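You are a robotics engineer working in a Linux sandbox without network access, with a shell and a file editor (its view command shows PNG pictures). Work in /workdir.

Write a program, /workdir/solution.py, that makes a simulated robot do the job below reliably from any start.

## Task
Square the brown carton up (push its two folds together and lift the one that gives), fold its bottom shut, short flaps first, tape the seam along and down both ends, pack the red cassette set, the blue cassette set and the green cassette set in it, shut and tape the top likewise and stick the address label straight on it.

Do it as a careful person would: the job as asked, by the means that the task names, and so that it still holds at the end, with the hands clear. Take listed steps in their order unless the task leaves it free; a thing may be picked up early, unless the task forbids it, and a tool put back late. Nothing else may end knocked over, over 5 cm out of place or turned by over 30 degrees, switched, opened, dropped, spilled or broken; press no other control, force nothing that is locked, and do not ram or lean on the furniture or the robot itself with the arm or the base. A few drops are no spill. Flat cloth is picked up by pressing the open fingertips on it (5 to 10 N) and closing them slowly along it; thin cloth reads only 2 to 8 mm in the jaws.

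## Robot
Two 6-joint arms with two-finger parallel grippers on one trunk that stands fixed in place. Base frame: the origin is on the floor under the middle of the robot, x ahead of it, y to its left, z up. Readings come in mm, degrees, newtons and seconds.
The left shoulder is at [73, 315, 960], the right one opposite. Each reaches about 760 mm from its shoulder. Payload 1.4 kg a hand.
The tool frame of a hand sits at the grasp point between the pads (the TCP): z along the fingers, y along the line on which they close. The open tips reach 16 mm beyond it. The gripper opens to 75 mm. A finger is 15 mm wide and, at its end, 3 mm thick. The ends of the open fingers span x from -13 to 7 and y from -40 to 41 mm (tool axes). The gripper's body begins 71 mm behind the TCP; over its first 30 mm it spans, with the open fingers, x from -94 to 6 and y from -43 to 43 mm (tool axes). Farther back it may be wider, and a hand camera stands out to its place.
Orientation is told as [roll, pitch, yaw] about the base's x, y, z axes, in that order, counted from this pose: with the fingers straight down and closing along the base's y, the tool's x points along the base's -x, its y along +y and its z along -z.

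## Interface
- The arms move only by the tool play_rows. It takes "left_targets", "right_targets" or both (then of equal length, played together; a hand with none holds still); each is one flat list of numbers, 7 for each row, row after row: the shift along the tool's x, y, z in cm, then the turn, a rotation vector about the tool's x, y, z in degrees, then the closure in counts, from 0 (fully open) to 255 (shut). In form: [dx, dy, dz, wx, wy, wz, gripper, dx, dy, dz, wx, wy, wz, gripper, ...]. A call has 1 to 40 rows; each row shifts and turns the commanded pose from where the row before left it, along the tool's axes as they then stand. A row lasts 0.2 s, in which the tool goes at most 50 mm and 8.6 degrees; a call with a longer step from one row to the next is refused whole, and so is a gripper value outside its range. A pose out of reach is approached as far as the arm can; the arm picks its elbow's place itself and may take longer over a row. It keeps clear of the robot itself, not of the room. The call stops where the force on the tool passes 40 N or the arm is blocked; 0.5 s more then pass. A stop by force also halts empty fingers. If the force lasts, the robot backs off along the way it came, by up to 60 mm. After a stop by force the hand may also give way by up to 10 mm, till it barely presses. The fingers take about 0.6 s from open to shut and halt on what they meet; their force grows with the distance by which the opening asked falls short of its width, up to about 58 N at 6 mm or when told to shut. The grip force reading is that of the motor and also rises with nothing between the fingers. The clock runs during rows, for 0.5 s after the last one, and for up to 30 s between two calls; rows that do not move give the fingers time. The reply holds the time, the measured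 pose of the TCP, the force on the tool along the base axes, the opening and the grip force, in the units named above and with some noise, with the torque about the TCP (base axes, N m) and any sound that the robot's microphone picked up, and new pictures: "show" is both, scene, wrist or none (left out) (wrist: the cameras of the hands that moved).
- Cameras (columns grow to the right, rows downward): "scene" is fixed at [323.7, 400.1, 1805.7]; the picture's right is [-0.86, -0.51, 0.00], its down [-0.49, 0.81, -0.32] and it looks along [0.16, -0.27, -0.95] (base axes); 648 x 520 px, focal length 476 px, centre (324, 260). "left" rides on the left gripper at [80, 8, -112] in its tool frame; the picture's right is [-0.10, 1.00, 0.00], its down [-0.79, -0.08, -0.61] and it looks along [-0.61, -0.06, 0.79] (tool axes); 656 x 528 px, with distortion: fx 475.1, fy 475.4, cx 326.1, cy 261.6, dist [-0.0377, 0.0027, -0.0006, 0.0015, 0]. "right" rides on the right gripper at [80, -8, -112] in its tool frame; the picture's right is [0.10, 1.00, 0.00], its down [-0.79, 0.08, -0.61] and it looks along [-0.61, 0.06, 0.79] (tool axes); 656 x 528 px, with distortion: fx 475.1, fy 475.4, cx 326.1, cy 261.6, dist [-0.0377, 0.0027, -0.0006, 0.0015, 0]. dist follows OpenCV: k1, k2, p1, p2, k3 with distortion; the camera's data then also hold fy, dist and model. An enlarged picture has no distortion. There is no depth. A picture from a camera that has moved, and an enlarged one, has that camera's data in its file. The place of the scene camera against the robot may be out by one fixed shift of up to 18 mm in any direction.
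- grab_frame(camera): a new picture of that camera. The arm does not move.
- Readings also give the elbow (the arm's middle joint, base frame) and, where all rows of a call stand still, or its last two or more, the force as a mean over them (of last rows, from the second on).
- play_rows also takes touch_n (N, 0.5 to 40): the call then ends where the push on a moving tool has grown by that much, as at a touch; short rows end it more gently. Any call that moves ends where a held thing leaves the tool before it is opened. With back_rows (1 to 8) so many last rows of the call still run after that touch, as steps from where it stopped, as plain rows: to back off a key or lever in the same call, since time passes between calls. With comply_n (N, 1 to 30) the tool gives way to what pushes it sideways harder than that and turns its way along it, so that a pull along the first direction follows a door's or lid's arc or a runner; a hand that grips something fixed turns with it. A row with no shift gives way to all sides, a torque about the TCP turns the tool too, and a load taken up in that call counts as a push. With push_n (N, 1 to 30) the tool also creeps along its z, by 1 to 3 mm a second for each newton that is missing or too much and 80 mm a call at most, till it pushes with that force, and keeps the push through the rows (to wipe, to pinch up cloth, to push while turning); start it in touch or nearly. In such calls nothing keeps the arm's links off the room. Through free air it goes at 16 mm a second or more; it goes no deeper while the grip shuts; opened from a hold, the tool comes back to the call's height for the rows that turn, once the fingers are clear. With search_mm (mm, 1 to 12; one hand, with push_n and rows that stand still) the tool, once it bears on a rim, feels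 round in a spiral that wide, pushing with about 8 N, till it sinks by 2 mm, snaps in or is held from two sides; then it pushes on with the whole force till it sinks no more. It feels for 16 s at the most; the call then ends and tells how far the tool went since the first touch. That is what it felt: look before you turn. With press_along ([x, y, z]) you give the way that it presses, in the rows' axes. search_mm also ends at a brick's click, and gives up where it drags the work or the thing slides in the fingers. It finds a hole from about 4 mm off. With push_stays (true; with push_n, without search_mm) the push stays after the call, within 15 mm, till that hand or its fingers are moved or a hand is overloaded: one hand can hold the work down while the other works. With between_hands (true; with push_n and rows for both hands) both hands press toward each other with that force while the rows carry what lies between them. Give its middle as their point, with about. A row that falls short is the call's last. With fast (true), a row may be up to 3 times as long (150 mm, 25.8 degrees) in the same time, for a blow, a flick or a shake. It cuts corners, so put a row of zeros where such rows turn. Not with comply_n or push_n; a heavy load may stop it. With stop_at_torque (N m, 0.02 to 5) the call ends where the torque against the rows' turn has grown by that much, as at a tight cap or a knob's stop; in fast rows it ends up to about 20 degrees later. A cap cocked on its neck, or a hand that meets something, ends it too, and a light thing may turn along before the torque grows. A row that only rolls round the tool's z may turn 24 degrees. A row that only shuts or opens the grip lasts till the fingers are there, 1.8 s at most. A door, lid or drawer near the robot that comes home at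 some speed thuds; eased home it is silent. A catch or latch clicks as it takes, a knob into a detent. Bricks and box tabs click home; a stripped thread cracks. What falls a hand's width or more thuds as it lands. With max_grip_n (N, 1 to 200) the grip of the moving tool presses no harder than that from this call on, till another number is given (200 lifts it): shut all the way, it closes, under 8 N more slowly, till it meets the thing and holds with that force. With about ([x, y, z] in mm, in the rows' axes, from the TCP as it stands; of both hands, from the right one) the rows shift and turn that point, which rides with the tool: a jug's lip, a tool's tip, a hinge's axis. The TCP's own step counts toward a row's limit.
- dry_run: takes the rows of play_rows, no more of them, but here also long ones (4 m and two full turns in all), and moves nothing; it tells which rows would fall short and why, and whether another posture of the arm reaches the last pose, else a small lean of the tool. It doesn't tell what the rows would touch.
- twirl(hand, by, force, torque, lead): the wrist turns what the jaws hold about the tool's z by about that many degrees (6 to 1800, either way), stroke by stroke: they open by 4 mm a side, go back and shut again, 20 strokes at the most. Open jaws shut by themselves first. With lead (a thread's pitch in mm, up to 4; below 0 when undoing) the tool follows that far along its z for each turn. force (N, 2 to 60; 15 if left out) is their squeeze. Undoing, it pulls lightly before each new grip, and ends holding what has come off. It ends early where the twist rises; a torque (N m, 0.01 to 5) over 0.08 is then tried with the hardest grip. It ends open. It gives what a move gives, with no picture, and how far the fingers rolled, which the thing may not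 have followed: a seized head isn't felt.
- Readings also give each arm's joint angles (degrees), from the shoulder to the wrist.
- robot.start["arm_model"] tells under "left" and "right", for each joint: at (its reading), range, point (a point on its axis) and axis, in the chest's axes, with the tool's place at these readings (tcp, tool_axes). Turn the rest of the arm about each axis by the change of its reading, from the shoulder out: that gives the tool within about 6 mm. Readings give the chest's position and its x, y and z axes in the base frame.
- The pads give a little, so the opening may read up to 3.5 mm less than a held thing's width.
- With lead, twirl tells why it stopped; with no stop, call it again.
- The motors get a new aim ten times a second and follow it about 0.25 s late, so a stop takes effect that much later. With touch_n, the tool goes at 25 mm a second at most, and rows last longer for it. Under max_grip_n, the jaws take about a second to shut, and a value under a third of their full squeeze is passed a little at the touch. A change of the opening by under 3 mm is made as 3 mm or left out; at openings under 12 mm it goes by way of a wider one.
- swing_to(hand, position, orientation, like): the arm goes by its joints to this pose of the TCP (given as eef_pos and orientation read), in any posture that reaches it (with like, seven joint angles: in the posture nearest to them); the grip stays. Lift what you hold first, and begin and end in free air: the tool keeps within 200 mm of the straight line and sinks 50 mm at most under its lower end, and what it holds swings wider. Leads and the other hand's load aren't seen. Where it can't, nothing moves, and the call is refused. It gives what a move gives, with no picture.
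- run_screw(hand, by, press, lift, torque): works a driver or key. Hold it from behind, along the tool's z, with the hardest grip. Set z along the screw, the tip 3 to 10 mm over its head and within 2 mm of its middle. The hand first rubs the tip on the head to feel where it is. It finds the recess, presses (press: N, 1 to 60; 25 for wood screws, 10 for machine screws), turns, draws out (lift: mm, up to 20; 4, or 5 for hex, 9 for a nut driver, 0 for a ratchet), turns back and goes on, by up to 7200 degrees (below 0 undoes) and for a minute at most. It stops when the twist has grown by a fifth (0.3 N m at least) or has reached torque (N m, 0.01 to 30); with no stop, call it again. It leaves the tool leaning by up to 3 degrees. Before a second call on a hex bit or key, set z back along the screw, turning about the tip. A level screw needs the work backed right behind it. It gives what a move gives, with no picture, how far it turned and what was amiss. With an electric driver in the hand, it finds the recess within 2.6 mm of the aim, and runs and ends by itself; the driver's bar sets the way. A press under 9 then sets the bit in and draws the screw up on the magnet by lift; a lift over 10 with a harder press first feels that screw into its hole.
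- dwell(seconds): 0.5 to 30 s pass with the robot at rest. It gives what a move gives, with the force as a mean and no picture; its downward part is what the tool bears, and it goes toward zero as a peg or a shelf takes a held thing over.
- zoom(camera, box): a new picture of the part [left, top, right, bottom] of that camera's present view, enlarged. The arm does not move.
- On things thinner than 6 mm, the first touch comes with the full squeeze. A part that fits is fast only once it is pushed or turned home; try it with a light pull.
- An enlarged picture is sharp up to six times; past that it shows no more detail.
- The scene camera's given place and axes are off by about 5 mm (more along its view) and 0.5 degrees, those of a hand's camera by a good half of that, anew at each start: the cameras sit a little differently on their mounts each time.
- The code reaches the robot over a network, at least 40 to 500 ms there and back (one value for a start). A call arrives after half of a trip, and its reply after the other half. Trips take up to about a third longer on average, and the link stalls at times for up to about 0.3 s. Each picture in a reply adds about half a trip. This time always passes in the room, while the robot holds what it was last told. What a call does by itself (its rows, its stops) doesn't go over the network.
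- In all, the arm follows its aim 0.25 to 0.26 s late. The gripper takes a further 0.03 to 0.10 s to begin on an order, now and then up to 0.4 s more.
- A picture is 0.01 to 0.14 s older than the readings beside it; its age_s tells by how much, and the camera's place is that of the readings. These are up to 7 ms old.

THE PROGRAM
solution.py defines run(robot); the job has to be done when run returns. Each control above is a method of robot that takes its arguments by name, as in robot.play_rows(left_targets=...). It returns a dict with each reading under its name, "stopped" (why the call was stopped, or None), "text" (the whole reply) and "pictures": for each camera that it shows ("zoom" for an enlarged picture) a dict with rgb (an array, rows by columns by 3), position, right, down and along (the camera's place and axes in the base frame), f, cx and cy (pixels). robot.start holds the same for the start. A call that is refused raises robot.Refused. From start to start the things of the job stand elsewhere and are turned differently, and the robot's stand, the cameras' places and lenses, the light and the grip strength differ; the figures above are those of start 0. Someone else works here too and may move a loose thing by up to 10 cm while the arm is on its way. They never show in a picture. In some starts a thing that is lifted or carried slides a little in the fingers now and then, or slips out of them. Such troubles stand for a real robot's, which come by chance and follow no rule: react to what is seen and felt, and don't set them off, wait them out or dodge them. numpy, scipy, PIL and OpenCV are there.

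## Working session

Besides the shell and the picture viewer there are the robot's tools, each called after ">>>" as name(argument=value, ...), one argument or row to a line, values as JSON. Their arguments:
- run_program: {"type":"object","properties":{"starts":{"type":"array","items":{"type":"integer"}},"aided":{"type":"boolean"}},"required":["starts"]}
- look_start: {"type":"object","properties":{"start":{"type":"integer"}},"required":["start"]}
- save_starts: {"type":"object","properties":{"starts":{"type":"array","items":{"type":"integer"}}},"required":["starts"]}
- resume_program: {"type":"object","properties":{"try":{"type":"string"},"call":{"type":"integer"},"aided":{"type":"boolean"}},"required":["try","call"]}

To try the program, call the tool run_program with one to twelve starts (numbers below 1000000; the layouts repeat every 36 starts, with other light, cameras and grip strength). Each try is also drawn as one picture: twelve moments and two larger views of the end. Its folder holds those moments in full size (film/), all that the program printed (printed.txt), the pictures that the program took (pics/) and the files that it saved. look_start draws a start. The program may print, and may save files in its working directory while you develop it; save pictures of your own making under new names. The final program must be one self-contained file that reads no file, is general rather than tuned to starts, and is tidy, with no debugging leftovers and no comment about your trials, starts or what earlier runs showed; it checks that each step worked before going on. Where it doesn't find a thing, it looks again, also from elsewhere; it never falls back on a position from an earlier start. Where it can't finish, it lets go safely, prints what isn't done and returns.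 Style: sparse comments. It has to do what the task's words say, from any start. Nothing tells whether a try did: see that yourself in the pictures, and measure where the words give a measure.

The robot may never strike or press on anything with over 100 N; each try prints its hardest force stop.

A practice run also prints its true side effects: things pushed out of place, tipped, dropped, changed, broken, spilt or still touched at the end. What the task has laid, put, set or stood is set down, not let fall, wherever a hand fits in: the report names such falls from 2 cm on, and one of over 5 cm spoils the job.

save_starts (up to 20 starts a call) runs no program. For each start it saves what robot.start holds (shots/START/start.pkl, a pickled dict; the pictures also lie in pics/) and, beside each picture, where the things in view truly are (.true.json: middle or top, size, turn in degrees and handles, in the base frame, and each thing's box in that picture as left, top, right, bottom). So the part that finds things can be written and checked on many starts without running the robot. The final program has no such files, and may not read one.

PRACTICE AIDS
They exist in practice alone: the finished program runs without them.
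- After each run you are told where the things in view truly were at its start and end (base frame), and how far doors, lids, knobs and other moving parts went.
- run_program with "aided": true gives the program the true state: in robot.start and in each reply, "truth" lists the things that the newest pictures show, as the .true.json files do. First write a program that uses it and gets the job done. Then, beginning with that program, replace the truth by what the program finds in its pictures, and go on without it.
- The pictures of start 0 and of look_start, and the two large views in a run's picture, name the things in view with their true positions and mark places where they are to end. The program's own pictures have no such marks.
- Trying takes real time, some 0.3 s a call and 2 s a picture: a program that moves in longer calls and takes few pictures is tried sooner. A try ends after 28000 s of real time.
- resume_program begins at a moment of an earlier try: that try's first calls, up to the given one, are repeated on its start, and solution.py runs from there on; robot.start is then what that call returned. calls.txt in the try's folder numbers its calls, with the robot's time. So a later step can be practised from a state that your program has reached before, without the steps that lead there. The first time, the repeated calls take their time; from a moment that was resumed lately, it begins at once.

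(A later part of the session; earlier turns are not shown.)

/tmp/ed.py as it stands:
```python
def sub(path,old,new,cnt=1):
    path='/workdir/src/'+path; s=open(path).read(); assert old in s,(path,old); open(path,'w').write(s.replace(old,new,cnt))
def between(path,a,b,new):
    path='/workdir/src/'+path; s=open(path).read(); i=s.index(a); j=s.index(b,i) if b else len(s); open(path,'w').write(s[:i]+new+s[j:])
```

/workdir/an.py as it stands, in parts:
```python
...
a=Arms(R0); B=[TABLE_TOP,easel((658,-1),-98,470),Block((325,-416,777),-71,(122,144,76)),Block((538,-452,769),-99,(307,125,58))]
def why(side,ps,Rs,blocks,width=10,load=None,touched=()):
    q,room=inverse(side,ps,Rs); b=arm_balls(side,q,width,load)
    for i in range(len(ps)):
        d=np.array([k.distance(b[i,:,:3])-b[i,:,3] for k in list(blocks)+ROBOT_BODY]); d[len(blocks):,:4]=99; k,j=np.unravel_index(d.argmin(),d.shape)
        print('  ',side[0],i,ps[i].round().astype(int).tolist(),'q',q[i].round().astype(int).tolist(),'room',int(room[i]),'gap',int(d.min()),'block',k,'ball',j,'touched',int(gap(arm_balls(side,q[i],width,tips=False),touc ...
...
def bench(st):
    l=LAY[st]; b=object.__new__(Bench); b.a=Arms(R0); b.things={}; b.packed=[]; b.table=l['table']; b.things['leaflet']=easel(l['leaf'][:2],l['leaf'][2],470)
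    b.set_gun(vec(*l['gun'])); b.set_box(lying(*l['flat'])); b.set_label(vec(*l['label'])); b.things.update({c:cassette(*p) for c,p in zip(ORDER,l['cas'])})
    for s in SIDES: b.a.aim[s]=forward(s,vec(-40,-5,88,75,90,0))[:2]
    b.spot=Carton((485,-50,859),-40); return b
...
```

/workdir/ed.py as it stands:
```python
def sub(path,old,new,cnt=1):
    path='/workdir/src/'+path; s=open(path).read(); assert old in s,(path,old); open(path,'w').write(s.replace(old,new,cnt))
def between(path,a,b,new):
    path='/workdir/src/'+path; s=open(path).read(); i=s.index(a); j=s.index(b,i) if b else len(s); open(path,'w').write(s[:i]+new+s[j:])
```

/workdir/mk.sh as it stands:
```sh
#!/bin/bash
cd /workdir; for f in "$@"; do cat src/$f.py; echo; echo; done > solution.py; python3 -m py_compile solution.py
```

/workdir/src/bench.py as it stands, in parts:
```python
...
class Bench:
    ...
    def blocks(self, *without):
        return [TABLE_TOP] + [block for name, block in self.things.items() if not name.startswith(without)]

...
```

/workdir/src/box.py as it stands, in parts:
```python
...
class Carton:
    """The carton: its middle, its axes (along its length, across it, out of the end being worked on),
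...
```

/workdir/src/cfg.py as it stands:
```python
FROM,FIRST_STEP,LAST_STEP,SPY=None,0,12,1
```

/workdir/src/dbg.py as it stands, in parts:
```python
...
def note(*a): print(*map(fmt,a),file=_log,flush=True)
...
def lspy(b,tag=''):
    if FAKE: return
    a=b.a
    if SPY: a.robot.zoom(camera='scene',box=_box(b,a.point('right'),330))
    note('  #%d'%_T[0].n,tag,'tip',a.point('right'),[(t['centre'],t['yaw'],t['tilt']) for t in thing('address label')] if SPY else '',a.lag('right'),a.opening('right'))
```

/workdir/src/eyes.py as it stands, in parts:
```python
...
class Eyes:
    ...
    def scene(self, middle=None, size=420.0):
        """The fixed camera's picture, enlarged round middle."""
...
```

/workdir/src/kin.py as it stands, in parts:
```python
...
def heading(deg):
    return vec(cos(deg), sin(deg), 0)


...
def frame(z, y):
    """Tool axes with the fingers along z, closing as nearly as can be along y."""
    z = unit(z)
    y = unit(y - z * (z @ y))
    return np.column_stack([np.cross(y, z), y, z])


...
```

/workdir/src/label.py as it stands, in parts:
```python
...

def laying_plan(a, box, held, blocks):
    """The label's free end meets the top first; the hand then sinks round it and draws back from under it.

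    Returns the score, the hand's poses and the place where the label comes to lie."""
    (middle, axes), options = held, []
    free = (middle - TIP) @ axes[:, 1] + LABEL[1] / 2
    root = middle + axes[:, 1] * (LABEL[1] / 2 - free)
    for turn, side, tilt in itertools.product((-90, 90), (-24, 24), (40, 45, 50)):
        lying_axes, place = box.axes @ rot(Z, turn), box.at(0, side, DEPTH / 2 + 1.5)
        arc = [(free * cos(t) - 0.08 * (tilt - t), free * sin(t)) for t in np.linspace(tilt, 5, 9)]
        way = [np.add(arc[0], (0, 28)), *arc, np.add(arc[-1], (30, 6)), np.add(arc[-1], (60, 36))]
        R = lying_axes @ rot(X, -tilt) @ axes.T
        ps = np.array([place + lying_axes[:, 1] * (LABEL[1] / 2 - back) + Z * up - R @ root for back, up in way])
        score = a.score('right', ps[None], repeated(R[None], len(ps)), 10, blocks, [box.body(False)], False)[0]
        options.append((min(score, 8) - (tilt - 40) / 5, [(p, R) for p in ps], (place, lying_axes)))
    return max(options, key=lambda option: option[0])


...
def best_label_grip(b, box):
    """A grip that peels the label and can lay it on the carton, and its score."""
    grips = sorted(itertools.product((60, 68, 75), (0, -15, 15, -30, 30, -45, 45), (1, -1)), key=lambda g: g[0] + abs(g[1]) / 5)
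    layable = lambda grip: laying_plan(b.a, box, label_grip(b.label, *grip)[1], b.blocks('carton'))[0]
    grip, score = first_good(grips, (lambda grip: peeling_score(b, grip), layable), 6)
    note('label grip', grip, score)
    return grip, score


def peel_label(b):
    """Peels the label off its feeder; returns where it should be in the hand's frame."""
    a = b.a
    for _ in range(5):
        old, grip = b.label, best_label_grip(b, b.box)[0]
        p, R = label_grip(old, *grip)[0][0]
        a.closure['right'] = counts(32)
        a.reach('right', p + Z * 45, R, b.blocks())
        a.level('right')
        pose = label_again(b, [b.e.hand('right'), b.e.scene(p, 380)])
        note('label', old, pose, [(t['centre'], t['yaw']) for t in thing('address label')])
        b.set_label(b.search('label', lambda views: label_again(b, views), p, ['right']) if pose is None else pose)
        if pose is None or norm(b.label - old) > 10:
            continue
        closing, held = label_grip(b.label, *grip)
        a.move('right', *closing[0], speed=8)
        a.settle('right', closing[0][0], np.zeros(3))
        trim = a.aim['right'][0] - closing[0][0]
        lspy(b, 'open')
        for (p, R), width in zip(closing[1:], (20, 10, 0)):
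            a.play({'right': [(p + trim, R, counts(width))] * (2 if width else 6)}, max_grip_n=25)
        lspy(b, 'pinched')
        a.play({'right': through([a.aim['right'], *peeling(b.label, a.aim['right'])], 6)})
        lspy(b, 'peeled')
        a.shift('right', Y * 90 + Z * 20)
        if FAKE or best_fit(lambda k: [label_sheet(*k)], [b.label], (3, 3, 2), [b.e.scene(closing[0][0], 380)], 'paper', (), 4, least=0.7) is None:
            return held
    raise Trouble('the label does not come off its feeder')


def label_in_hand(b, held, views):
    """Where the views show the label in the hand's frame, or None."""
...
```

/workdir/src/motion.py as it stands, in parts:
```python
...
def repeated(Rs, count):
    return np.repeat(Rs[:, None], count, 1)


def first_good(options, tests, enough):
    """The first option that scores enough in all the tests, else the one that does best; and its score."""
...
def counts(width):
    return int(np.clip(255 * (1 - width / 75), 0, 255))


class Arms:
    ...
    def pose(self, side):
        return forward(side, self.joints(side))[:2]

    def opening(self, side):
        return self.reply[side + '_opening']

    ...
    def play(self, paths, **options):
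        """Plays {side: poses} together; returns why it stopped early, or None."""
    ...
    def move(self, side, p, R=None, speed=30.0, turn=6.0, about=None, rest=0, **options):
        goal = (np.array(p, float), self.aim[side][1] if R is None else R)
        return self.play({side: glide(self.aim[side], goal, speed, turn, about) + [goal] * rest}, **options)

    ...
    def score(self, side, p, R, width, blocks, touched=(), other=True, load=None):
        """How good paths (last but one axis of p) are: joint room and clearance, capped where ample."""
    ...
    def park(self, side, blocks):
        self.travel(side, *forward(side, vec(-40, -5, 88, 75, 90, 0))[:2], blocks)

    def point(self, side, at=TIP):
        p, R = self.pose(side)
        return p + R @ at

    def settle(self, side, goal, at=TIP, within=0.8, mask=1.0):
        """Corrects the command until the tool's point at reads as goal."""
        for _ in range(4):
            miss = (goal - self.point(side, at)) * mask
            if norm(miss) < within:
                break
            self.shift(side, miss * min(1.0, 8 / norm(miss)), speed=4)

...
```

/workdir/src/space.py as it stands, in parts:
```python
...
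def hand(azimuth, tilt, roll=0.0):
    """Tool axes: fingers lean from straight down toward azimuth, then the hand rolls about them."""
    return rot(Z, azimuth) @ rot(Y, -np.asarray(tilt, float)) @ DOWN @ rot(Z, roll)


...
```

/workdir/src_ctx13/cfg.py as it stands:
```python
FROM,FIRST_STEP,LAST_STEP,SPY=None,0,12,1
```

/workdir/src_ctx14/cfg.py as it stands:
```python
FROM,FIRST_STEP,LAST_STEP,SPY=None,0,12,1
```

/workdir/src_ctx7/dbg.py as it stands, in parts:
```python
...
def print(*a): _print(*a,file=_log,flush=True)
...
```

```bash
cd /workdir; cat > /tmp/e.py <<'E'
from ed import *
between('label.py','PEEL =','def laying_plan','''# The near finger's pad against the label's overhanging edge: how far ahead of and above that edge's place, and the opening.
LIFT = ((-8, 0, 75), (4, 1, 75), (5.5, 8, 75), (8.5, 15, 75), (13, 20, 75), (15, 22, 60), (17, 23, 45), (18, 24, 30), (19, 25, 15), (20, 26, 0))
PEEL = np.array([(2, 15), (8, 30), (25, 55), (50, 80), (50, 110)])
SHEET = np.column_stack([Z, X, Y])


def shut_box(x, y, yaw):
    return Carton((x, y, TABLE + 50), yaw, folds=[90] * 4, under=[90] * 4)


def label_grip(label, bend, skew, flip):
    """The near finger turns the label's overhanging end up, and the far one then closes on it.

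    Returns the hand's path, and where the peeled label's middle and axes will be in its frame."""
    u, v = heading(label[2]), heading(label[2] + 90)
    R = rot(u, -bend) @ frame(v * cos(skew) - u * sin(skew), Z * flip)
    axes, shallow = R.T @ rot(u, -bend - 6) @ rot(Z, label[2]), max(0, 22 - 75 * cos(bend))
    edge = vec(*label[:2], TABLE + 75) - v * LABEL[1] / 2 - R[:, 2] * shallow
    path = [(edge + v * ahead + Z * up + R[:, 1] * flip * width / 2, R, counts(width)) for ahead, up, width in LIFT]
    return path, (axes[:, 1] * (LABEL[1] / 2 + shallow), axes)


def peeling(label, pose):
    return [(pose[0] + heading(label[2] + 90) * ahead + Z * up, pose[1]) for ahead, up in PEEL]


def peeling_score(b, grip):
    path = label_grip(b.label, *grip)[0]
    (p, R, _), around = path[0], b.blocks('feeder', 'carton')
    stages = (75, [p + Z * 45, p, path[1][0]]), (15, [pose[0] for pose in path[-2:] + peeling(b.label, path[-1])[1::2]])
    return min(b.a.score('right', np.array([ps]), repeated(R[None], len(ps)), width, around, [b.things['feeder']], False)[0] for width, ps in stages)


''')
sub('label.py',"""    grips = sorted(itertools.product((60, 68, 75), (0, -15, 15, -30, 30, -45, 45), (1, -1)), key=lambda g: g[0] + abs(g[1]) / 5)""",
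"""    grips = sorted(itertools.product((66, 72, 77, 81), (0, -15, 15, -30, 30), (1, -1)), key=lambda g: g[0] + abs(g[1]) / 3)""")
sub('label.py',"""        p, R = label_grip(old, *grip)[0][0]
        a.closure['right'] = counts(32)
""","""        p, R, a.closure['right'] = label_grip(old, *grip)[0][0]
""")
between('label.py',"        closing, held = label_grip(b.label, *grip)","        lspy(b, 'pinched')","""        path, held = label_grip(b.label, *grip)
        a.move('right', *path[0][:2], speed=8)
        a.settle('right', path[0][0], np.zeros(3))
        path = [(p + a.aim['right'][0] - path[0][0], R, closure) for p, R, closure in path]
        lspy(b, 'open')
        a.play({'right': [pose for pose in path[1:5] for _ in range(3)]})
        lspy(b, 'raised')
        a.play({'right': [pose for pose in path[5:] for _ in range(3)] + path[-1:] * 4}, max_grip_n=25)
""")
sub('label.py',"[b.e.scene(closing[0][0], 380)]","[b.e.scene(path[0][0], 380)]")
E
python3 /tmp/e.py; ./mk3.sh 12 -; cat > /tmp/t.py <<'E'
import sys; sys.path.insert(0,'/workdir')
from an import *
b=bench(33)
for bend in (72,77,81): print('   ',bend,[[int(peeling_score(b,(bend,sk,fl))) for sk in (-45,-30,-15,0,15,30,45)] for fl in (1,-1)])
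for g in ((81,-15,1),(77,15,1)):
    P=label_grip(b.label,*g)[0]; why('right',np.array([P[0][0]+Z*45,P[0][0],P[1][0]]),np.array([P[0][1]]*3),b.blocks('feeder','carton'),75);why('right',np.array([P[-1][0]]),np.array([P[0][1]]),b.blocks('feeder','carton'),5)
for st in (27,30,31,12,2,13,28,14,22): b=bench(st); best_label_grip(b,shut_box(485,-50,-40))
E
python3 /tmp/t.py 2>&1 | cut -c1-170
```

```text
    72 [[-43, -25, -5, -8, -7, -5, -1], [-11, -12, -16, -19, -15, -15, -14]]
    77 [[-38, -22, -3, -6, -5, -2, 0], [-10, -10, -13, -16, -12, -11, -10]]
    81 [[-35, -19, -1, -4, -2, 0, 0], [-8, -10, -12, -13, -9, -8, -6]]
   r 0 [222, -205, 876] q [34, -20, 145, 55, 107, 118] room 0 gap 5 block 7 ball 46 touched 1000
   r 1 [222, -205, 831] q [34, -14, 152, 41, 107, 118] room 0 gap -8 block 7 ball 49 touched 1000
   r 2 [234, -203, 832] q [32, -12, 150, 40, 107, 116] room 1 gap 3 block 7 ball 49 touched 1000
   r 0 [213, -206, 851] q [36, -19, 150, 49, 107, 120] room -1 gap 12 block 7 ball 21 touched 1000
   r 0 [223, -209, 873] q [1, -28, 156, 41, 74, 84] room 19 gap 0 block 7 ball 50 touched 1000
   r 1 [223, -209, 828] q [1, -19, 163, 25, 74, 84] room 11 gap -6 block 7 ball 49 touched 1000
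   r 2 [235, -207, 829] q [1, -15, 161, 23, 74, 84] room 13 gap 5 block 7 ball 49 touched 1000
   r 0 [214, -210, 846] q [0, -26, 162, 33, 74, 83] room 13 gap 0 block 7 ball 18 touched 1000
label grip (77 15 -1) 6
label grip (77 15 -1) 6
label grip (77 15 -1) 6
label grip (66 15 -1) 6
label grip (77 15 -1) 6
label grip (81 0 -1) -23.9
label grip (66 15 -1) 6
label grip (66 15 -1) 6
label grip (66 15 -1) 6
```

```bash
cd /workdir; cat > /tmp/e.py <<'E'
from ed import *
sub('label.py',"LIFT = ((-8, 0, 75), (4, 1, 75),","LIFT = ((4, 1, 75),")
sub('label.py',"for ahead, up, width in LIFT]\n","for ahead, up, width in ((-5 - 20 * cos(bend), 0, 75), *LIFT)]\n")
E
python3 /tmp/e.py; cat > src/x12.py <<'E'
def best_label_grip(b, box):
    k=int(abs(b.label[1])/7)%4
    first=[(72,0),(77,15),(66,15),(72,15)][k]
    grips=[(*first,-1),(*first,1)]+sorted(itertools.product((66, 72, 77, 81), (0, -15, 15, -30, 30), (1, -1)), key=lambda g: g[0] + abs(g[1]) / 3)
    grip,score=first_good(grips,[lambda g:peeling_score(b,g)],5); note('label grip',grip,score); return grip,score
def extra(b):
    b.a.park('left', b.blocks())
    held=peel_label(b)
    v=[b.e.hand('right'),b.e.scene(b.a.point('right'),330)]
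    p,R=b.a.pose('right'); note('expected',p+R@held[0],np.degrees(np.arccos(abs((R@held[1])[2,2]))),b.a.opening('right'))
    label_in_hand(b,held,v)
E
./mk3.sh 0 - - x12; tail -5 solution.py | head -2; cat src/cfg.py
```

```text
    v=[b.e.hand('right'),b.e.scene(b.a.point('right'),330)]
    p,R=b.a.pose('right'); note('expected',p+R@held[0],np.degrees(np.arccos(abs((R@held[1])[2,2]))),b.a.opening('right'))
FROM,FIRST_STEP,LAST_STEP,SPY=None,0,0,1
```

>>> run_program(
  starts=[33,27,30,12,14,28],
  aided=true,
)

```text
start 33: the program ran to its end; ended at 175 s after 96 calls; force stops 0; side effects: none; picture: runs/078_start33/film.png
truly, at the start (base frame, mm): brown carton middle [455.0, 147.0, 742.0], turned -128.0 degrees; cassette set middle [263.0, 234.0, 776.0], turned -149.0 degrees; brown carton inside top [421.0, 173.0, 813.0], turned -128.0 degrees; cassette set middle [279.0, 441.0, 776.0], turned 160.0 degrees; cassette set middle [465.0, 360.0, 776.0], turned 47.0 degrees; address label middle [252.0, -204.0, 815.0], turned -83.0 degrees; label feeder middle [278.0, -201.0, 777.0], turned -83.0 degrees; brown carton left bottom flap middle [410.0, 220.0, 748.0], turned to 0.0 degrees (shut 90.0, open 0.0); brown carton front bottom flap middle [388.0, 198.0, 742.0], turned to 0.0 degrees (shut 90.0, open 0.0); red tape gun middle [545.0, -329.0, 769.0], turned -84.0 degrees; brown carton back bottom flap middle [303.0, 87.0, 751.0], turned to 0.0 degrees (shut 90.0, open 0.0); brown carton left wall middle [473.0, 171.0, 748.0], turned to 2.0 degrees (shut 90.0, open 0.0); brown carton right bottom flap middle [288.0, 61.0, 744.0], turned to -0.0 degrees (shut 90.0, open 0.0); brown carton back wall middle [369.0, 36.0,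 751.0], turned to 178.0 degrees (shut 90.0, open 0.0); brown carton right top flap middle [414.0, -36.0, 744.0], turned to -0.0 degrees (shut 90.0, open 0.0); brown carton left top flap middle [536.0, 122.0, 748.0], turned to 0.0 degrees (shut 90.0, open 0.0)
truly, at the end (base frame, mm): cassette set middle [263.0, 234.0, 776.0], turned -149.0 degrees; brown carton inside top [421.0, 173.0, 813.0], turned -128.0 degrees; cassette set middle [279.0, 441.0, 776.0], turned 160.0 degrees; cassette set middle [465.0, 360.0, 776.0], turned 47.0 degrees; address label middle [252.0, -204.0, 815.0], turned -83.0 degrees; label feeder middle [278.0, -201.0, 777.0], turned -83.0 degrees; red tape gun middle [545.0, -329.0, 769.0], turned -84.0 degrees; brown carton left bottom flap middle [410.0, 220.0, 748.0], turned to 0.0 degrees (shut 90.0, open 0.0)
truly, parts that move: brown carton left bottom flap turns from 90 (shut) to 0 (open) degrees: 0 at the start, 0 to 0 on the way, 0 at the end; brown carton front bottom flap turns from 90 (shut) to 0 (open) degrees: 0 at the start, 0 to 0 on the way, 0 at the end; brown carton back bottom flap turns from 90 (shut) to 0 (open) degrees: 0 at the start, 0 to 0 on the way, 0 at the end; brown carton left wall turns from 90 (shut) to 0 (open) degrees: 2 at the start, 2 to 2 on the way, 2 at the end; brown carton right bottom flap turns from 90 (shut) to 0 (open) degrees: -0 at the start, -0 to -0 on the way, -0 at the end; brown carton back wall turns from 90 (shut) to 0 (open) degrees: 178 at the start, 178 to 178 on the way, 178 at the end; brown carton right top flap turns from 90 (shut) to 0 (open) degrees: -0 at the start, -0 to -0 on the way, -0 at the end; brown carton left top flap turns from 90 (shut) to 0 (open) degrees: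 0 at the start, 0 to 0 on the way, 0 at the end

start 27: the program ran to its end; ended at 263 s after 129 calls; force stops 0; side effects: post label is still touched; picture: runs/078_start27/film.png
truly, at the start (base frame, mm): brown carton middle [354.0, 116.0, 742.0], turned -89.0 degrees; cassette set middle [425.0, 267.0, 776.0], turned -2.0 degrees; brown carton inside top [312.0, 116.0, 813.0], turned -89.0 degrees; cassette set middle [276.0, 290.0, 776.0], turned 156.0 degrees; cassette set middle [395.0, 423.0, 776.0], turned -52.0 degrees; address label middle [273.0, -213.0, 815.0], turned -106.0 degrees; brown carton back bottom flap middle [272.0, -25.0, 751.0], turned to 0.0 degrees (shut 90.0, open 0.0); brown carton back wall middle [356.0, -24.0, 751.0], turned to 178.0 degrees (shut 90.0, open 0.0); brown carton front bottom flap middle [271.0, 115.0, 742.0], turned to 0.0 degrees (shut 90.0, open 0.0); brown carton right wall middle [356.0, -54.0, 744.0], turned to 2.0 degrees (shut 90.0, open 0.0); brown carton left bottom flap middle [274.0, 146.0, 748.0], turned to 0.0 degrees (shut 90.0, open 0.0); brown carton left wall middle [354.0, 147.0, 748.0], turned to 2.0 degrees (shut 90.0, open 0.0); brown carton back top flap middle [440.0, -22.0, 751.0], turned to 0.0 degrees (shut 90.0, open 0.0); brown carton right top flap middle [436.0, -53.0, 744.0], turned to -0.0 degrees (shut 90.0, open 0.0); brown carton front top flap middle [438.0, 117.0, 742.0], turned to 0.0 degrees (shut 90.0, open 0.0); brown carton left top flap middle [434.0, 147.0, 748.0], turned to 0.0 degrees (shut 90.0, open 0.0)
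truly, at the end (base frame, mm): brown carton middle [354.0, 116.0, 742.0], turned -89.0 degrees; cassette set middle [425.0, 267.0, 776.0], turned -2.0 degrees; brown carton inside top [312.0, 116.0, 813.0], turned -89.0 degrees; cassette set middle [276.0, 290.0, 776.0], turned 156.0 degrees; cassette set middle [395.0, 423.0, 776.0], turned -52.0 degrees; address label middle [290.0, -129.0, 921.0], turned -106.0 degrees; label feeder middle [298.0, -220.0, 777.0], turned -106.0 degrees; brown carton right bottom flap middle [276.0, -55.0, 744.0], turned to -0.0 degrees (shut 90.0, open 0.0); brown carton back bottom flap middle [272.0, -25.0, 751.0], turned to 0.0 degrees (shut 90.0, open 0.0); brown carton right wall middle [356.0, -54.0, 744.0], turned to 2.0 degrees (shut 90.0, open 0.0); brown carton back wall middle [356.0, -24.0, 751.0], turned to 178.0 degrees (shut 90.0, open 0.0); brown carton right top flap middle [436.0, -53.0, 744.0], turned to -0.0 degrees (shut 90.0, open 0.0); brown carton back top flap middle [440.0, -22.0, 751.0], turned to 0.0 degrees (shut 90.0, open 0.0); brown carton front bottom flap middle [271.0, 115.0, 742.0], turned to 0.0 degrees (shut 90.0, open 0.0); brown carton left bottom flap middle [274.0, 146.0, 748.0], turned to 0.0 degrees (shut 90.0, open 0.0); brown carton left wall middle [354.0, 147.0, 748.0], turned to 2.0 degrees (shut 90.0, open 0.0)
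truly, parts that move: brown carton back bottom flap turns from 90 (shut) to 0 (open) degrees: 0 at the start, 0 to 0 on the way, 0 at the end; brown carton back wall turns from 90 (shut) to 0 (open) degrees: 178 at the start, 178 to 178 on the way, 178 at the end; brown carton front bottom flap turns from 90 (shut) to 0 (open) degrees: 0 at the start, 0 to 0 on the way, 0 at the end; brown carton right wall turns from 90 (shut) to 0 (open) degrees: 2 at the start, 2 to 2 on the way, 2 at the end; brown carton left bottom flap turns from 90 (shut) to 0 (open) degrees: 0 at the start, 0 to 0 on the way, 0 at the end; brown carton left wall turns from 90 (shut) to 0 (open) degrees: 2 at the start, 2 to 2 on the way, 2 at the end; brown carton back top flap turns from 90 (shut) to 0 (open) degrees: 0 at the start, 0 to 0 on the way, 0 at the end; brown carton right top flap turns from 90 (shut) to 0 (open) degrees: -0 at the start, -0 to -0 on the way, -0 at the end

start 30: the program ran to its end; ended at 207 s after 118 calls; force stops 0; side effects: post label is still touched; picture: runs/078_start30/film.png
truly, at the start (base frame, mm): brown carton middle [391.0, 55.0, 742.0], turned -97.0 degrees; cassette set middle [516.0, 342.0, 776.0], turned -129.0 degrees; brown carton inside top [350.0, 60.0, 814.0], turned -97.0 degrees; cassette set middle [327.0, 272.0, 776.0], turned -54.0 degrees; cassette set middle [277.0, 486.0, 776.0], turned -122.0 degrees; address label middle [278.0, -269.0, 815.0], turned -93.0 degrees; label feeder middle [304.0, -271.0, 777.0], turned -93.0 degrees; red tape gun middle [484.0, -347.0, 769.0], turned -100.0 degrees; brown carton left bottom flap middle [316.0, 95.0, 748.0], turned to 0.0 degrees (shut 90.0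, open 0.0); brown carton left wall middle [395.0, 85.0, 748.0], turned to 2.0 degrees (shut 90.0, open 0.0); brown carton front bottom flap middle [308.0, 65.0, 742.0], turned to 0.0 degrees (shut 90.0, open 0.0); brown carton right wall middle [371.0, -114.0, 744.0], turned to 2.0 degrees (shut 90.0, open 0.0); brown carton right bottom flap middle [292.0, -104.0, 744.0], turned to -0.0 degrees (shut 90.0, open 0.0); brown carton right top flap middle [451.0, -123.0, 744.0], turned to -0.0 degrees (shut 90.0, open 0.0); brown carton back wall middle [375.0, -84.0, 750.0], turned to 178.0 degrees (shut 90.0, open 0.0); brown carton back bottom flap middle [292.0, -74.0, 750.0], turned to 0.0 degrees (shut 90.0, open 0.0)
truly, at the end (base frame, mm): cassette set middle [516.0, 342.0, 776.0], turned -129.0 degrees; brown carton inside top [350.0, 60.0, 814.0], turned -97.0 degrees; cassette set middle [327.0, 272.0, 776.0], turned -54.0 degrees; cassette set middle [277.0, 486.0, 776.0], turned -122.0 degrees; address label middle [297.0, -181.0, 926.0], turned -93.0 degrees; label feeder middle [304.0, -271.0, 777.0], turned -93.0 degrees; brown carton right bottom flap middle [292.0, -104.0, 744.0], turned to -0.0 degrees (shut 90.0, open 0.0); brown carton back bottom flap middle [292.0, -74.0, 750.0], turned to 0.0 degrees (shut 90.0, open 0.0); brown carton right wall middle [371.0, -114.0, 744.0], turned to 2.0 degrees (shut 90.0, open 0.0); brown carton back wall middle [375.0, -84.0, 750.0], turned to 178.0 degrees (shut 90.0, open 0.0); brown carton right top flap middle [451.0, -123.0, 744.0], turned to -0.0 degrees (shut 90.0, open 0.0); brown carton back top flap middle [458.0, -94.0, 750.0], turned to 0.0 degrees (shut 90.0, open 0.0); brown carton front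 bottom flap middle [308.0, 65.0, 742.0], turned to 0.0 degrees (shut 90.0, open 0.0); red tape gun middle [484.0, -347.0, 769.0], turned -100.0 degrees; brown carton left bottom flap middle [316.0, 95.0, 748.0], turned to 0.0 degrees (shut 90.0, open 0.0); brown carton left wall middle [395.0, 85.0, 748.0], turned to 2.0 degrees (shut 90.0, open 0.0)
truly, parts that move: brown carton left bottom flap turns from 90 (shut) to 0 (open) degrees: 0 at the start, 0 to 0 on the way, 0 at the end; brown carton left wall turns from 90 (shut) to 0 (open) degrees: 2 at the start, 2 to 2 on the way, 2 at the end; brown carton front bottom flap turns from 90 (shut) to 0 (open) degrees: 0 at the start, 0 to 0 on the way, 0 at the end; brown carton right wall turns from 90 (shut) to 0 (open) degrees: 2 at the start, 2 to 2 on the way, 2 at the end; brown carton right bottom flap turns from 90 (shut) to 0 (open) degrees: -0 at the start, -0 to -0 on the way, -0 at the end; brown carton right top flap turns from 90 (shut) to 0 (open) degrees: -0 at the start, -0 to -0 on the way, -0 at the end; brown carton back wall turns from 90 (shut) to 0 (open) degrees: 178 at the start, 178 to 178 on the way, 178 at the end; brown carton back bottom flap turns from 90 (shut) to 0 (open) degrees: 0 at the start, 0 to 0 on the way, 0 at the end

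start 12: the program ran to its end; ended at 194 s after 116 calls; force stops 0; side effects: post label is still touched; picture: runs/078_start12/film.png
truly, at the start (base frame, mm): brown carton middle [365.0, -26.0, 742.0], turned -50.0 degrees; cassette set middle [515.0, 198.0, 776.0], turned 36.0 degrees; brown carton inside top [333.0, -53.0, 813.0], turned -50.0 degrees; cassette set middle [485.0, 329.0, 776.0], turned 64.0 degrees; cassette set middle [365.0, 204.0, 776.0], turned 5.0 degrees; address label middle [290.0, -374.0, 815.0], turned -99.0 degrees; brown carton left bottom flap middle [284.0, -54.0, 748.0], turned to 0.0 degrees (shut 90.0, open 0.0); brown carton front bottom flap middle [301.0, -80.0, 742.0], turned to 0.0 degrees (shut 90.0, open 0.0); brown carton left top flap middle [407.0, 48.0, 748.0], turned to 0.0 degrees (shut 90.0, open 0.0); brown carton left wall middle [346.0, -3.0, 748.0], turned to 2.0 degrees (shut 90.0, open 0.0); brown carton front top flap middle [429.0, 28.0, 742.0], turned to 0.0 degrees (shut 90.0, open 0.0); brown carton back bottom flap middle [391.0, -187.0, 751.0], turned to 0.0 degrees (shut 90.0, open 0.0); brown carton back wall middle [455.0, -133.0, 751.0], turned to 178.0 degrees (shut 90.0, open 0.0); label feeder middle [315.0, -378.0, 777.0], turned -99.0 degrees; brown carton back top flap middle [519.0, -79.0, 751.0], turned to 0.0 degrees (shut 90.0, open 0.0)
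truly, at the end (base frame, mm): cassette set middle [515.0, 198.0, 776.0], turned 36.0 degrees; cassette set middle [485.0, 329.0, 776.0], turned 64.0 degrees; cassette set middle [365.0, 204.0, 776.0], turned 5.0 degrees; address label middle [310.0, -288.0, 921.0], turned -100.0 degrees; label feeder middle [315.0, -378.0, 777.0], turned -99.0 degrees; brown carton back bottom flap middle [391.0, -187.0, 751.0], turned to 0.0 degrees (shut 90.0, open 0.0); brown carton right bottom flap middle [413.0, -208.0, 744.0], turned to -0.0 degrees (shut 90.0, open 0.0); brown carton front bottom flap middle [301.0, -80.0, 742.0], turned to 0.0 degrees (shut 90.0, open 0.0); brown carton back wall middle [455.0, -133.0, 751.0], turned to 178.0 degrees (shut 90.0, open 0.0); brown carton right wall middle [474.0, -156.0, 744.0], turned to 2.0 degrees (shut 90.0, open 0.0); brown carton left bottom flap middle [284.0, -54.0, 748.0], turned to 0.0 degrees (shut 90.0, open 0.0); red tape gun middle [528.0, -398.0, 769.0], turned -85.0 degrees; brown carton left wall middle [346.0, -3.0, 748.0], turned to 2.0 degrees (shut 90.0, open 0.0); brown carton back top flap middle [519.0, -79.0, 751.0], turned to 0.0 degrees (shut 90.0, open 0.0); brown carton front top flap middle [429.0, 28.0, 742.0], turned to 0.0 degrees (shut 90.0, open 0.0); brown carton left top flap middle [407.0, 48.0, 748.0], turned to 0.0 degrees (shut 90.0, open 0.0)
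truly, parts that move: brown carton left bottom flap turns from 90 (shut) to 0 (open) degrees: 0 at the start, 0 to 0 on the way, 0 at the end; brown carton front bottom flap turns from 90 (shut) to 0 (open) degrees: 0 at the start, 0 to 0 on the way, 0 at the end; brown carton left top flap turns from 90 (shut) to 0 (open) degrees: 0 at the start, 0 to 0 on the way, 0 at the end; brown carton left wall turns from 90 (shut) to 0 (open) degrees: 2 at the start, 2 to 2 on the way, 2 at the end; brown carton front top flap turns from 90 (shut) to 0 (open) degrees: 0 at the start, 0 to 0 on the way, 0 at the end; brown carton back bottom flap turns from 90 (shut) to 0 (open) degrees: 0 at the start, 0 to 0 on the way, 0 at the end; brown carton back wall turns from 90 (shut) to 0 (open) degrees: 178 at the start, 178 to 178 on the way, 178 at the end; brown carton back top flap turns from 90 (shut) to 0 (open) degrees: 0 at the start, 0 to 0 on the way, 0 at the end

start 14: the program ran to its end; ended at 234 s after 144 calls; force stops 0; side effects: none; picture: runs/078_start14/film.png
truly, at the start (base frame, mm): brown carton middle [506.0, 40.0, 742.0], turned -93.0 degrees; cassette set middle [473.0, 209.0, 776.0], turned 176.0 degrees; brown carton inside top [464.0, 42.0, 813.0], turned -93.0 degrees; cassette set middle [449.0, 292.0, 776.0], turned 26.0 degrees; cassette set middle [668.0, 323.0, 776.0], turned 89.0 degrees; address label middle [460.0, -263.0, 815.0], turned -101.0 degrees; brown carton back bottom flap middle [415.0, -95.0, 751.0], turned to 0.0 degrees (shut 90.0, open 0.0); brown carton right bottom flap middle [417.0, -125.0, 744.0], turned to -0.0 degrees (shut 90.0, open 0.0); brown carton front bottom flap middle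 [422.0, 45.0, 742.0], turned to 0.0 degrees (shut 90.0, open 0.0); brown carton left bottom flap middle [428.0, 74.0, 748.0], turned to 0.0 degrees (shut 90.0, open 0.0); brown carton back wall middle [498.0, -100.0, 751.0], turned to 178.0 degrees (shut 90.0, open 0.0); brown carton left wall middle [508.0, 70.0, 748.0], turned to 2.0 degrees (shut 90.0, open 0.0); label feeder middle [486.0, -268.0, 777.0], turned -101.0 degrees; brown carton back top flap middle [582.0, -104.0, 751.0], turned to 0.0 degrees (shut 90.0, open 0.0); brown carton front top flap middle [590.0, 36.0, 742.0], turned to 0.0 degrees (shut 90.0, open 0.0); brown carton left top flap middle [587.0, 66.0, 748.0], turned to 0.0 degrees (shut 90.0, open 0.0)
truly, at the end (base frame, mm): brown carton middle [506.0, 40.0, 742.0], turned -93.0 degrees; cassette set middle [473.0, 209.0, 776.0], turned 176.0 degrees; brown carton inside top [464.0, 42.0, 813.0], turned -93.0 degrees; cassette set middle [449.0, 292.0, 776.0], turned 26.0 degrees; cassette set middle [668.0, 323.0, 776.0], turned 89.0 degrees; address label middle [460.0, -263.0, 815.0], turned -101.0 degrees; label feeder middle [486.0, -268.0, 777.0], turned -101.0 degrees; brown carton right bottom flap middle [417.0, -125.0, 744.0], turned to -0.0 degrees (shut 90.0, open 0.0); brown carton back bottom flap middle [415.0, -95.0, 751.0], turned to 0.0 degrees (shut 90.0, open 0.0); brown carton back wall middle [498.0, -100.0, 751.0], turned to 178.0 degrees (shut 90.0, open 0.0)
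truly, parts that move: brown carton back bottom flap turns from 90 (shut) to 0 (open) degrees: 0 at the start, 0 to 0 on the way, 0 at the end; brown carton right bottom flap turns from 90 (shut) to 0 (open) degrees: -0 at the start, -0 to -0 on the way, -0 at the end; brown carton front bottom flap turns from 90 (shut) to 0 (open) degrees: 0 at the start, 0 to 0 on the way, 0 at the end; brown carton left bottom flap turns from 90 (shut) to 0 (open) degrees: 0 at the start, 0 to 0 on the way, 0 at the end; brown carton back wall turns from 90 (shut) to 0 (open) degrees: 178 at the start, 178 to 178 on the way, 178 at the end; brown carton left wall turns from 90 (shut) to 0 (open) degrees: 2 at the start, 2 to 2 on the way, 2 at the end; brown carton back top flap turns from 90 (shut) to 0 (open) degrees: 0 at the start, 0 to 0 on the way, 0 at the end; brown carton front top flap turns from 90 (shut) to 0 (open) degrees: 0 at the start, 0 to 0 on the way, 0 at the end

start 28: the program ran to its end; ended at 196 s after 118 calls; force stops 0; side effects: post label is still touched; picture: runs/078_start28/film.png
truly, at the start (base frame, mm): brown carton middle [326.0, 65.0, 742.0], turned -73.0 degrees; cassette set middle [435.0, 303.0, 776.0], turned 23.0 degrees; brown carton inside top [285.0, 53.0, 813.0], turned -73.0 degrees; cassette set middle [272.0, 329.0, 776.0], turned 89.0 degrees; cassette set middle [454.0, 444.0, 776.0], turned -175.0 degrees; brown carton front bottom flap middle [245.0, 41.0, 742.0], turned to 0.0 degrees (shut 90.0, open 0.0); brown carton left bottom flap middle [240.0, 71.0, 748.0], turned to 0.0 degrees (shut 90.0, open 0.0); brown carton back bottom flap middle [285.0, -93.0, 751.0], turned to 0.0 degrees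 (shut 90.0, open 0.0); brown carton left wall middle [317.0, 94.0, 748.0], turned to 2.0 degrees (shut 90.0, open 0.0); brown carton back wall middle [365.0, -69.0, 751.0], turned to 178.0 degrees (shut 90.0, open 0.0); brown carton left top flap middle [394.0, 117.0, 748.0], turned to 0.0 degrees (shut 90.0, open 0.0); brown carton front top flap middle [406.0, 89.0, 742.0], turned to 0.0 degrees (shut 90.0, open 0.0); brown carton back top flap middle [446.0, -45.0, 751.0], turned to 0.0 degrees (shut 90.0, open 0.0); label feeder middle [311.0, -335.0, 777.0], turned -76.0 degrees; leaflet middle [691.0, 40.0, 873.0], turned -91.0 degrees
truly, at the end (base frame, mm): cassette set middle [435.0, 303.0, 776.0], turned 23.0 degrees; brown carton inside top [285.0, 53.0, 813.0], turned -73.0 degrees; cassette set middle [272.0, 329.0, 776.0], turned 89.0 degrees; cassette set middle [454.0, 444.0, 776.0], turned -175.0 degrees; address label middle [300.0, -243.0, 922.0], turned -75.0 degrees; label feeder middle [311.0, -335.0, 777.0], turned -76.0 degrees; brown carton right bottom flap middle [297.0, -121.0, 744.0], turned to -0.0 degrees (shut 90.0, open 0.0); brown carton back bottom flap middle [285.0, -93.0, 751.0], turned to 0.0 degrees (shut 90.0, open 0.0); brown carton back wall middle [365.0, -69.0, 751.0], turned to 178.0 degrees (shut 90.0, open 0.0); red tape gun middle [492.0, -339.0, 769.0], turned -82.0 degrees; brown carton right top flap middle [451.0, -75.0, 744.0], turned to -0.0 degrees (shut 90.0, open 0.0); brown carton back top flap middle [446.0, -45.0, 751.0], turned to 0.0 degrees (shut 90.0, open 0.0); brown carton front bottom flap middle [245.0, 41.0, 742.0], turned to 0.0 degrees (shut 90.0, open 0.0); brown carton left bottom flap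 middle [240.0, 71.0, 748.0], turned to 0.0 degrees (shut 90.0, open 0.0); brown carton left wall middle [317.0, 94.0, 748.0], turned to 2.0 degrees (shut 90.0, open 0.0); brown carton front top flap middle [406.0, 89.0, 742.0], turned to 0.0 degrees (shut 90.0, open 0.0)
truly, parts that move: brown carton front bottom flap turns from 90 (shut) to 0 (open) degrees: 0 at the start, 0 to 0 on the way, 0 at the end; brown carton left bottom flap turns from 90 (shut) to 0 (open) degrees: 0 at the start, 0 to 0 on the way, 0 at the end; brown carton back bottom flap turns from 90 (shut) to 0 (open) degrees: 0 at the start, 0 to 0 on the way, 0 at the end; brown carton left wall turns from 90 (shut) to 0 (open) degrees: 2 at the start, 2 to 2 on the way, 2 at the end; brown carton back wall turns from 90 (shut) to 0 (open) degrees: 178 at the start, 178 to 178 on the way, 178 at the end; brown carton left top flap turns from 90 (shut) to 0 (open) degrees: 0 at the start, 0 to 0 on the way, 0 at the end; brown carton front top flap turns from 90 (shut) to 0 (open) degrees: 0 at the start, 0 to 0 on the way, 0 at the end; brown carton back top flap turns from 90 (shut) to 0 (open) degrees: 0 at the start, 0 to 0 on the way, 0 at the end
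```

```bash
cd /workdir; f(){ sed 's/[][(),]/ /g; s/\. / /g; s/  */ /g' | cut -c1-130; }; for s in 33 27 30 12 14 28; do echo "== $s"; sed -n '/checkpoint 0/,$p' runs/078_start$s/log.txt | grep -E '^(label|  #|STOP|TROUBLE|REACH|expected|in hand|.*Trouble|.*Error)' | f | head -$((s==14?11:s==27?14:9)); done
```

```text
== 33
label grip 81 -15 1 -4.7
 raise Trouble f'the {side} arm cannot get to its place' 
<run_path>.Trouble: the right arm cannot get to its place
 raise Trouble f'the {side} arm cannot get to its place' 
<run_path>.Trouble: the right arm cannot get to its place
== 27
label grip 81 0 -1 5
label 265.9 -213.1 -104.8 264.6 -212.3 -105.8 273.0 -213.0 815.0 -106.0 
 #118 open tip 237.9 -205.2 814.4 273.0 -213.0 815.0 -106.0 0 -0.1 0.17 0.15 75.1
 #120 raised tip 256.8 -209.3 833.6 277.0 -214.0 828.0 -106.0 0 1.4 -1.5 1 75.1
 #122 pinched tip 239 -204.3 838.4 287.0 -217.0 834.0 -106.0 0 -9.8 1.7 -3.6 0.7
 #124 peeled tip 277.7 -215.3 942.5 290.0 -219.0 900.0 -106.0 83 -0.3 -0.9 2.2 0.3
expected 278.7 -124.8 913 87.0 0.3
in hand None 60.0 None 290.0 -129.0 921.0 -106.0 83 
== 30
label grip 81 -15 -1 5
label 265.6 -270.1 -93 266 -270.5 -93.1 278.0 -269.0 815.0 -93.0 
 #107 open tip 239.3 -271.5 815.8 278.0 -269.0 815.0 -93.0 0 -2.2 3 -4.8 74.7
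 #109 raised tip 256.5 -271.3 831.2 282.0 -270.0 827.0 -93.0 0 1.7 1.6 -0.3 75.1
 #111 pinched tip 240.8 -267.7 833.6 293.0 -270.0 834.0 -92.0 0 -12.6 -0.3 -2.5 0.4
 #113 peeled tip 280 -272.1 941.8 296.0 -272.0 904.0 -93.0 83 -1.8 1.4 -0.7 0.4
expected 281.6 -176.9 912.3 87.0 0.4
in hand -0.17 -0.03 -0.01 0.03 0.35 -0.02 100.0 281.5 -176.7 912.3 297.0 -181.0 926.0 -93.0 83 
== 12
label grip 77 15 -1 5
label 288.4 -372 -99.3 290.5 -369.8 -99.8 290.0 -374.0 815.0 -99.0 
 #105 open tip 264.1 -362.6 812.7 290.0 -374.0 815.0 -99.0 0 -1.2 -0.2 0.8 74.9
 #107 raised tip 281.7 -366.4 831.8 294.0 -375.0 827.0 -99.0 0 3.4 -0.3 1.7 74.9
 #109 pinched tip 265 -364 835.6 304.0 -376.0 834.0 -100.0 0 -9 2.4 -4.5 0.6
 #111 peeled tip 307.7 -369.8 939.9 313.0 -379.0 900.0 -100.0 79 -2.4 -0.3 1.2 0.6
expected 308.9 -284 913.5 82.9 0.3
in hand None 60.0 None 310.0 -288.0 921.0 -100.0 80 
== 14
label grip 66 15 -1 5
label 454.9 -272.4 -101.7 None 460.0 -263.0 815.0 -101.0 
label grip 72 15 -1 5
label 454.9 -273.4 -101.5 None 460.0 -263.0 815.0 -101.0 
label grip 66 15 -1 5
label 455.3 -272.5 -101.6 None 460.0 -263.0 815.0 -101.0 
label grip 72 15 -1 5
label 455 -273.4 -101.5 None 460.0 -263.0 815.0 -101.0 
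label grip 72 15 -1 5
label 454.9 -273.5 -101.5 None 460.0 -263.0 815.0 -101.0 
 raise Trouble 'the label does not come off its feeder' 
== 28
label grip 77 15 1 5
label 277.5 -345 -76.8 277 -345.8 -75.9 285.0 -341.0 815.0 -76.0 
 #107 open tip 250.2 -348.5 813.8 285.0 -341.0 815.0 -76.0 0 -2 -5.6 -6.1 75.1
 #109 raised tip 269.3 -346.8 828.6 289.0 -340.0 826.0 -76.0 0 0.6 -1.8 -0.9 75.1
 #111 pinched tip 252.8 -352.8 830.5 298.0 -338.0 833.0 -76.0 0 -11.4 -3 -5.3 0.7
 #113 peeled tip 289.9 -342 935.3 303.0 -334.0 900.0 -76.0 79 -0.1 -1.5 -0 0.3
expected 292.9 -253.9 909.7 82.7 0.3
in hand -1.7 1.5 3.6 0.6 4.8 2.4 61.3 296.1 -251.4 908.7 300.0 -243.0 922.0 -75.0 79 
```

```bash
cd /workdir && wc -l src/*.py && ls runs | tail -20 && cat mk3.sh
```

```text
   104 src/bench.py
    65 src/box.py
   102 src/calib.py
    57 src/cam.py
   178 src/carry.py
     1 src/cfg.py
   101 src/dbg.py
   121 src/erect.py
   119 src/eyes.py
    85 src/find.py
   269 src/flat.py
   158 src/kin.py
   180 src/label.py
    83 src/main.py
   333 src/motion.py
    45 src/pack.py
     1 src/res.py
   134 src/see.py
   149 src/shut.py
   140 src/shut_ctx10.py
    94 src/shut_old.py
    89 src/space.py
   228 src/steps.py
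   280 src/tape.py
    24 src/tape_old.py
   146 src/turn.py
    11 src/x0.py
    30 src/x1.py
     5 src/x10.py
    46 src/x11.py
    11 src/x12.py
    16 src/x2.py
    23 src/x3.py
    16 src/x4.py
    37 src/x5.py
    50 src/x6.py
    30 src/x7.py
    20 src/x8.py
    22 src/x9.py
    31 src/x_basic.py
  3634 total
076_start8
076_start9
077_start12
077_start13
077_start14
077_start15
077_start16
077_start17
077_start18
077_start19
077_start20
077_start21
077_start22
077_start23
078_start12
078_start14
078_start27
078_start28
078_start30
078_start33
#!/bin/bash
# mk3.sh LAST_STEP [RUN CKPT [extra part]] : dev build; prints the call to resume from
cd /workdir; P="kin space cam calib box see find motion eyes bench carry flat erect shut tape turn pack label main dbg"
for p in $P; do touch src/$p.py; done
if [ -n "$2" ] && [ "$2" != - ]; then f=$(ls -d /workdir/runs/$2*| head -1)/ck_$3.pkl; n=${FIRST:-$(( ${3//[!0-9]/} + 1 ))}; python3 -c "import pickle;print('resume','$f',pickle.load(open('$f','rb'))['call'])"; echo "FROM,FIRST_STEP,LAST_STEP,SPY='$f',$n,$1,${SPY:-1}" > src/cfg.py
else echo "FROM,FIRST_STEP,LAST_STEP,SPY=None,0,$1,${SPY:-1}" > src/cfg.py; fi
./mk.sh $P cfg $4
```

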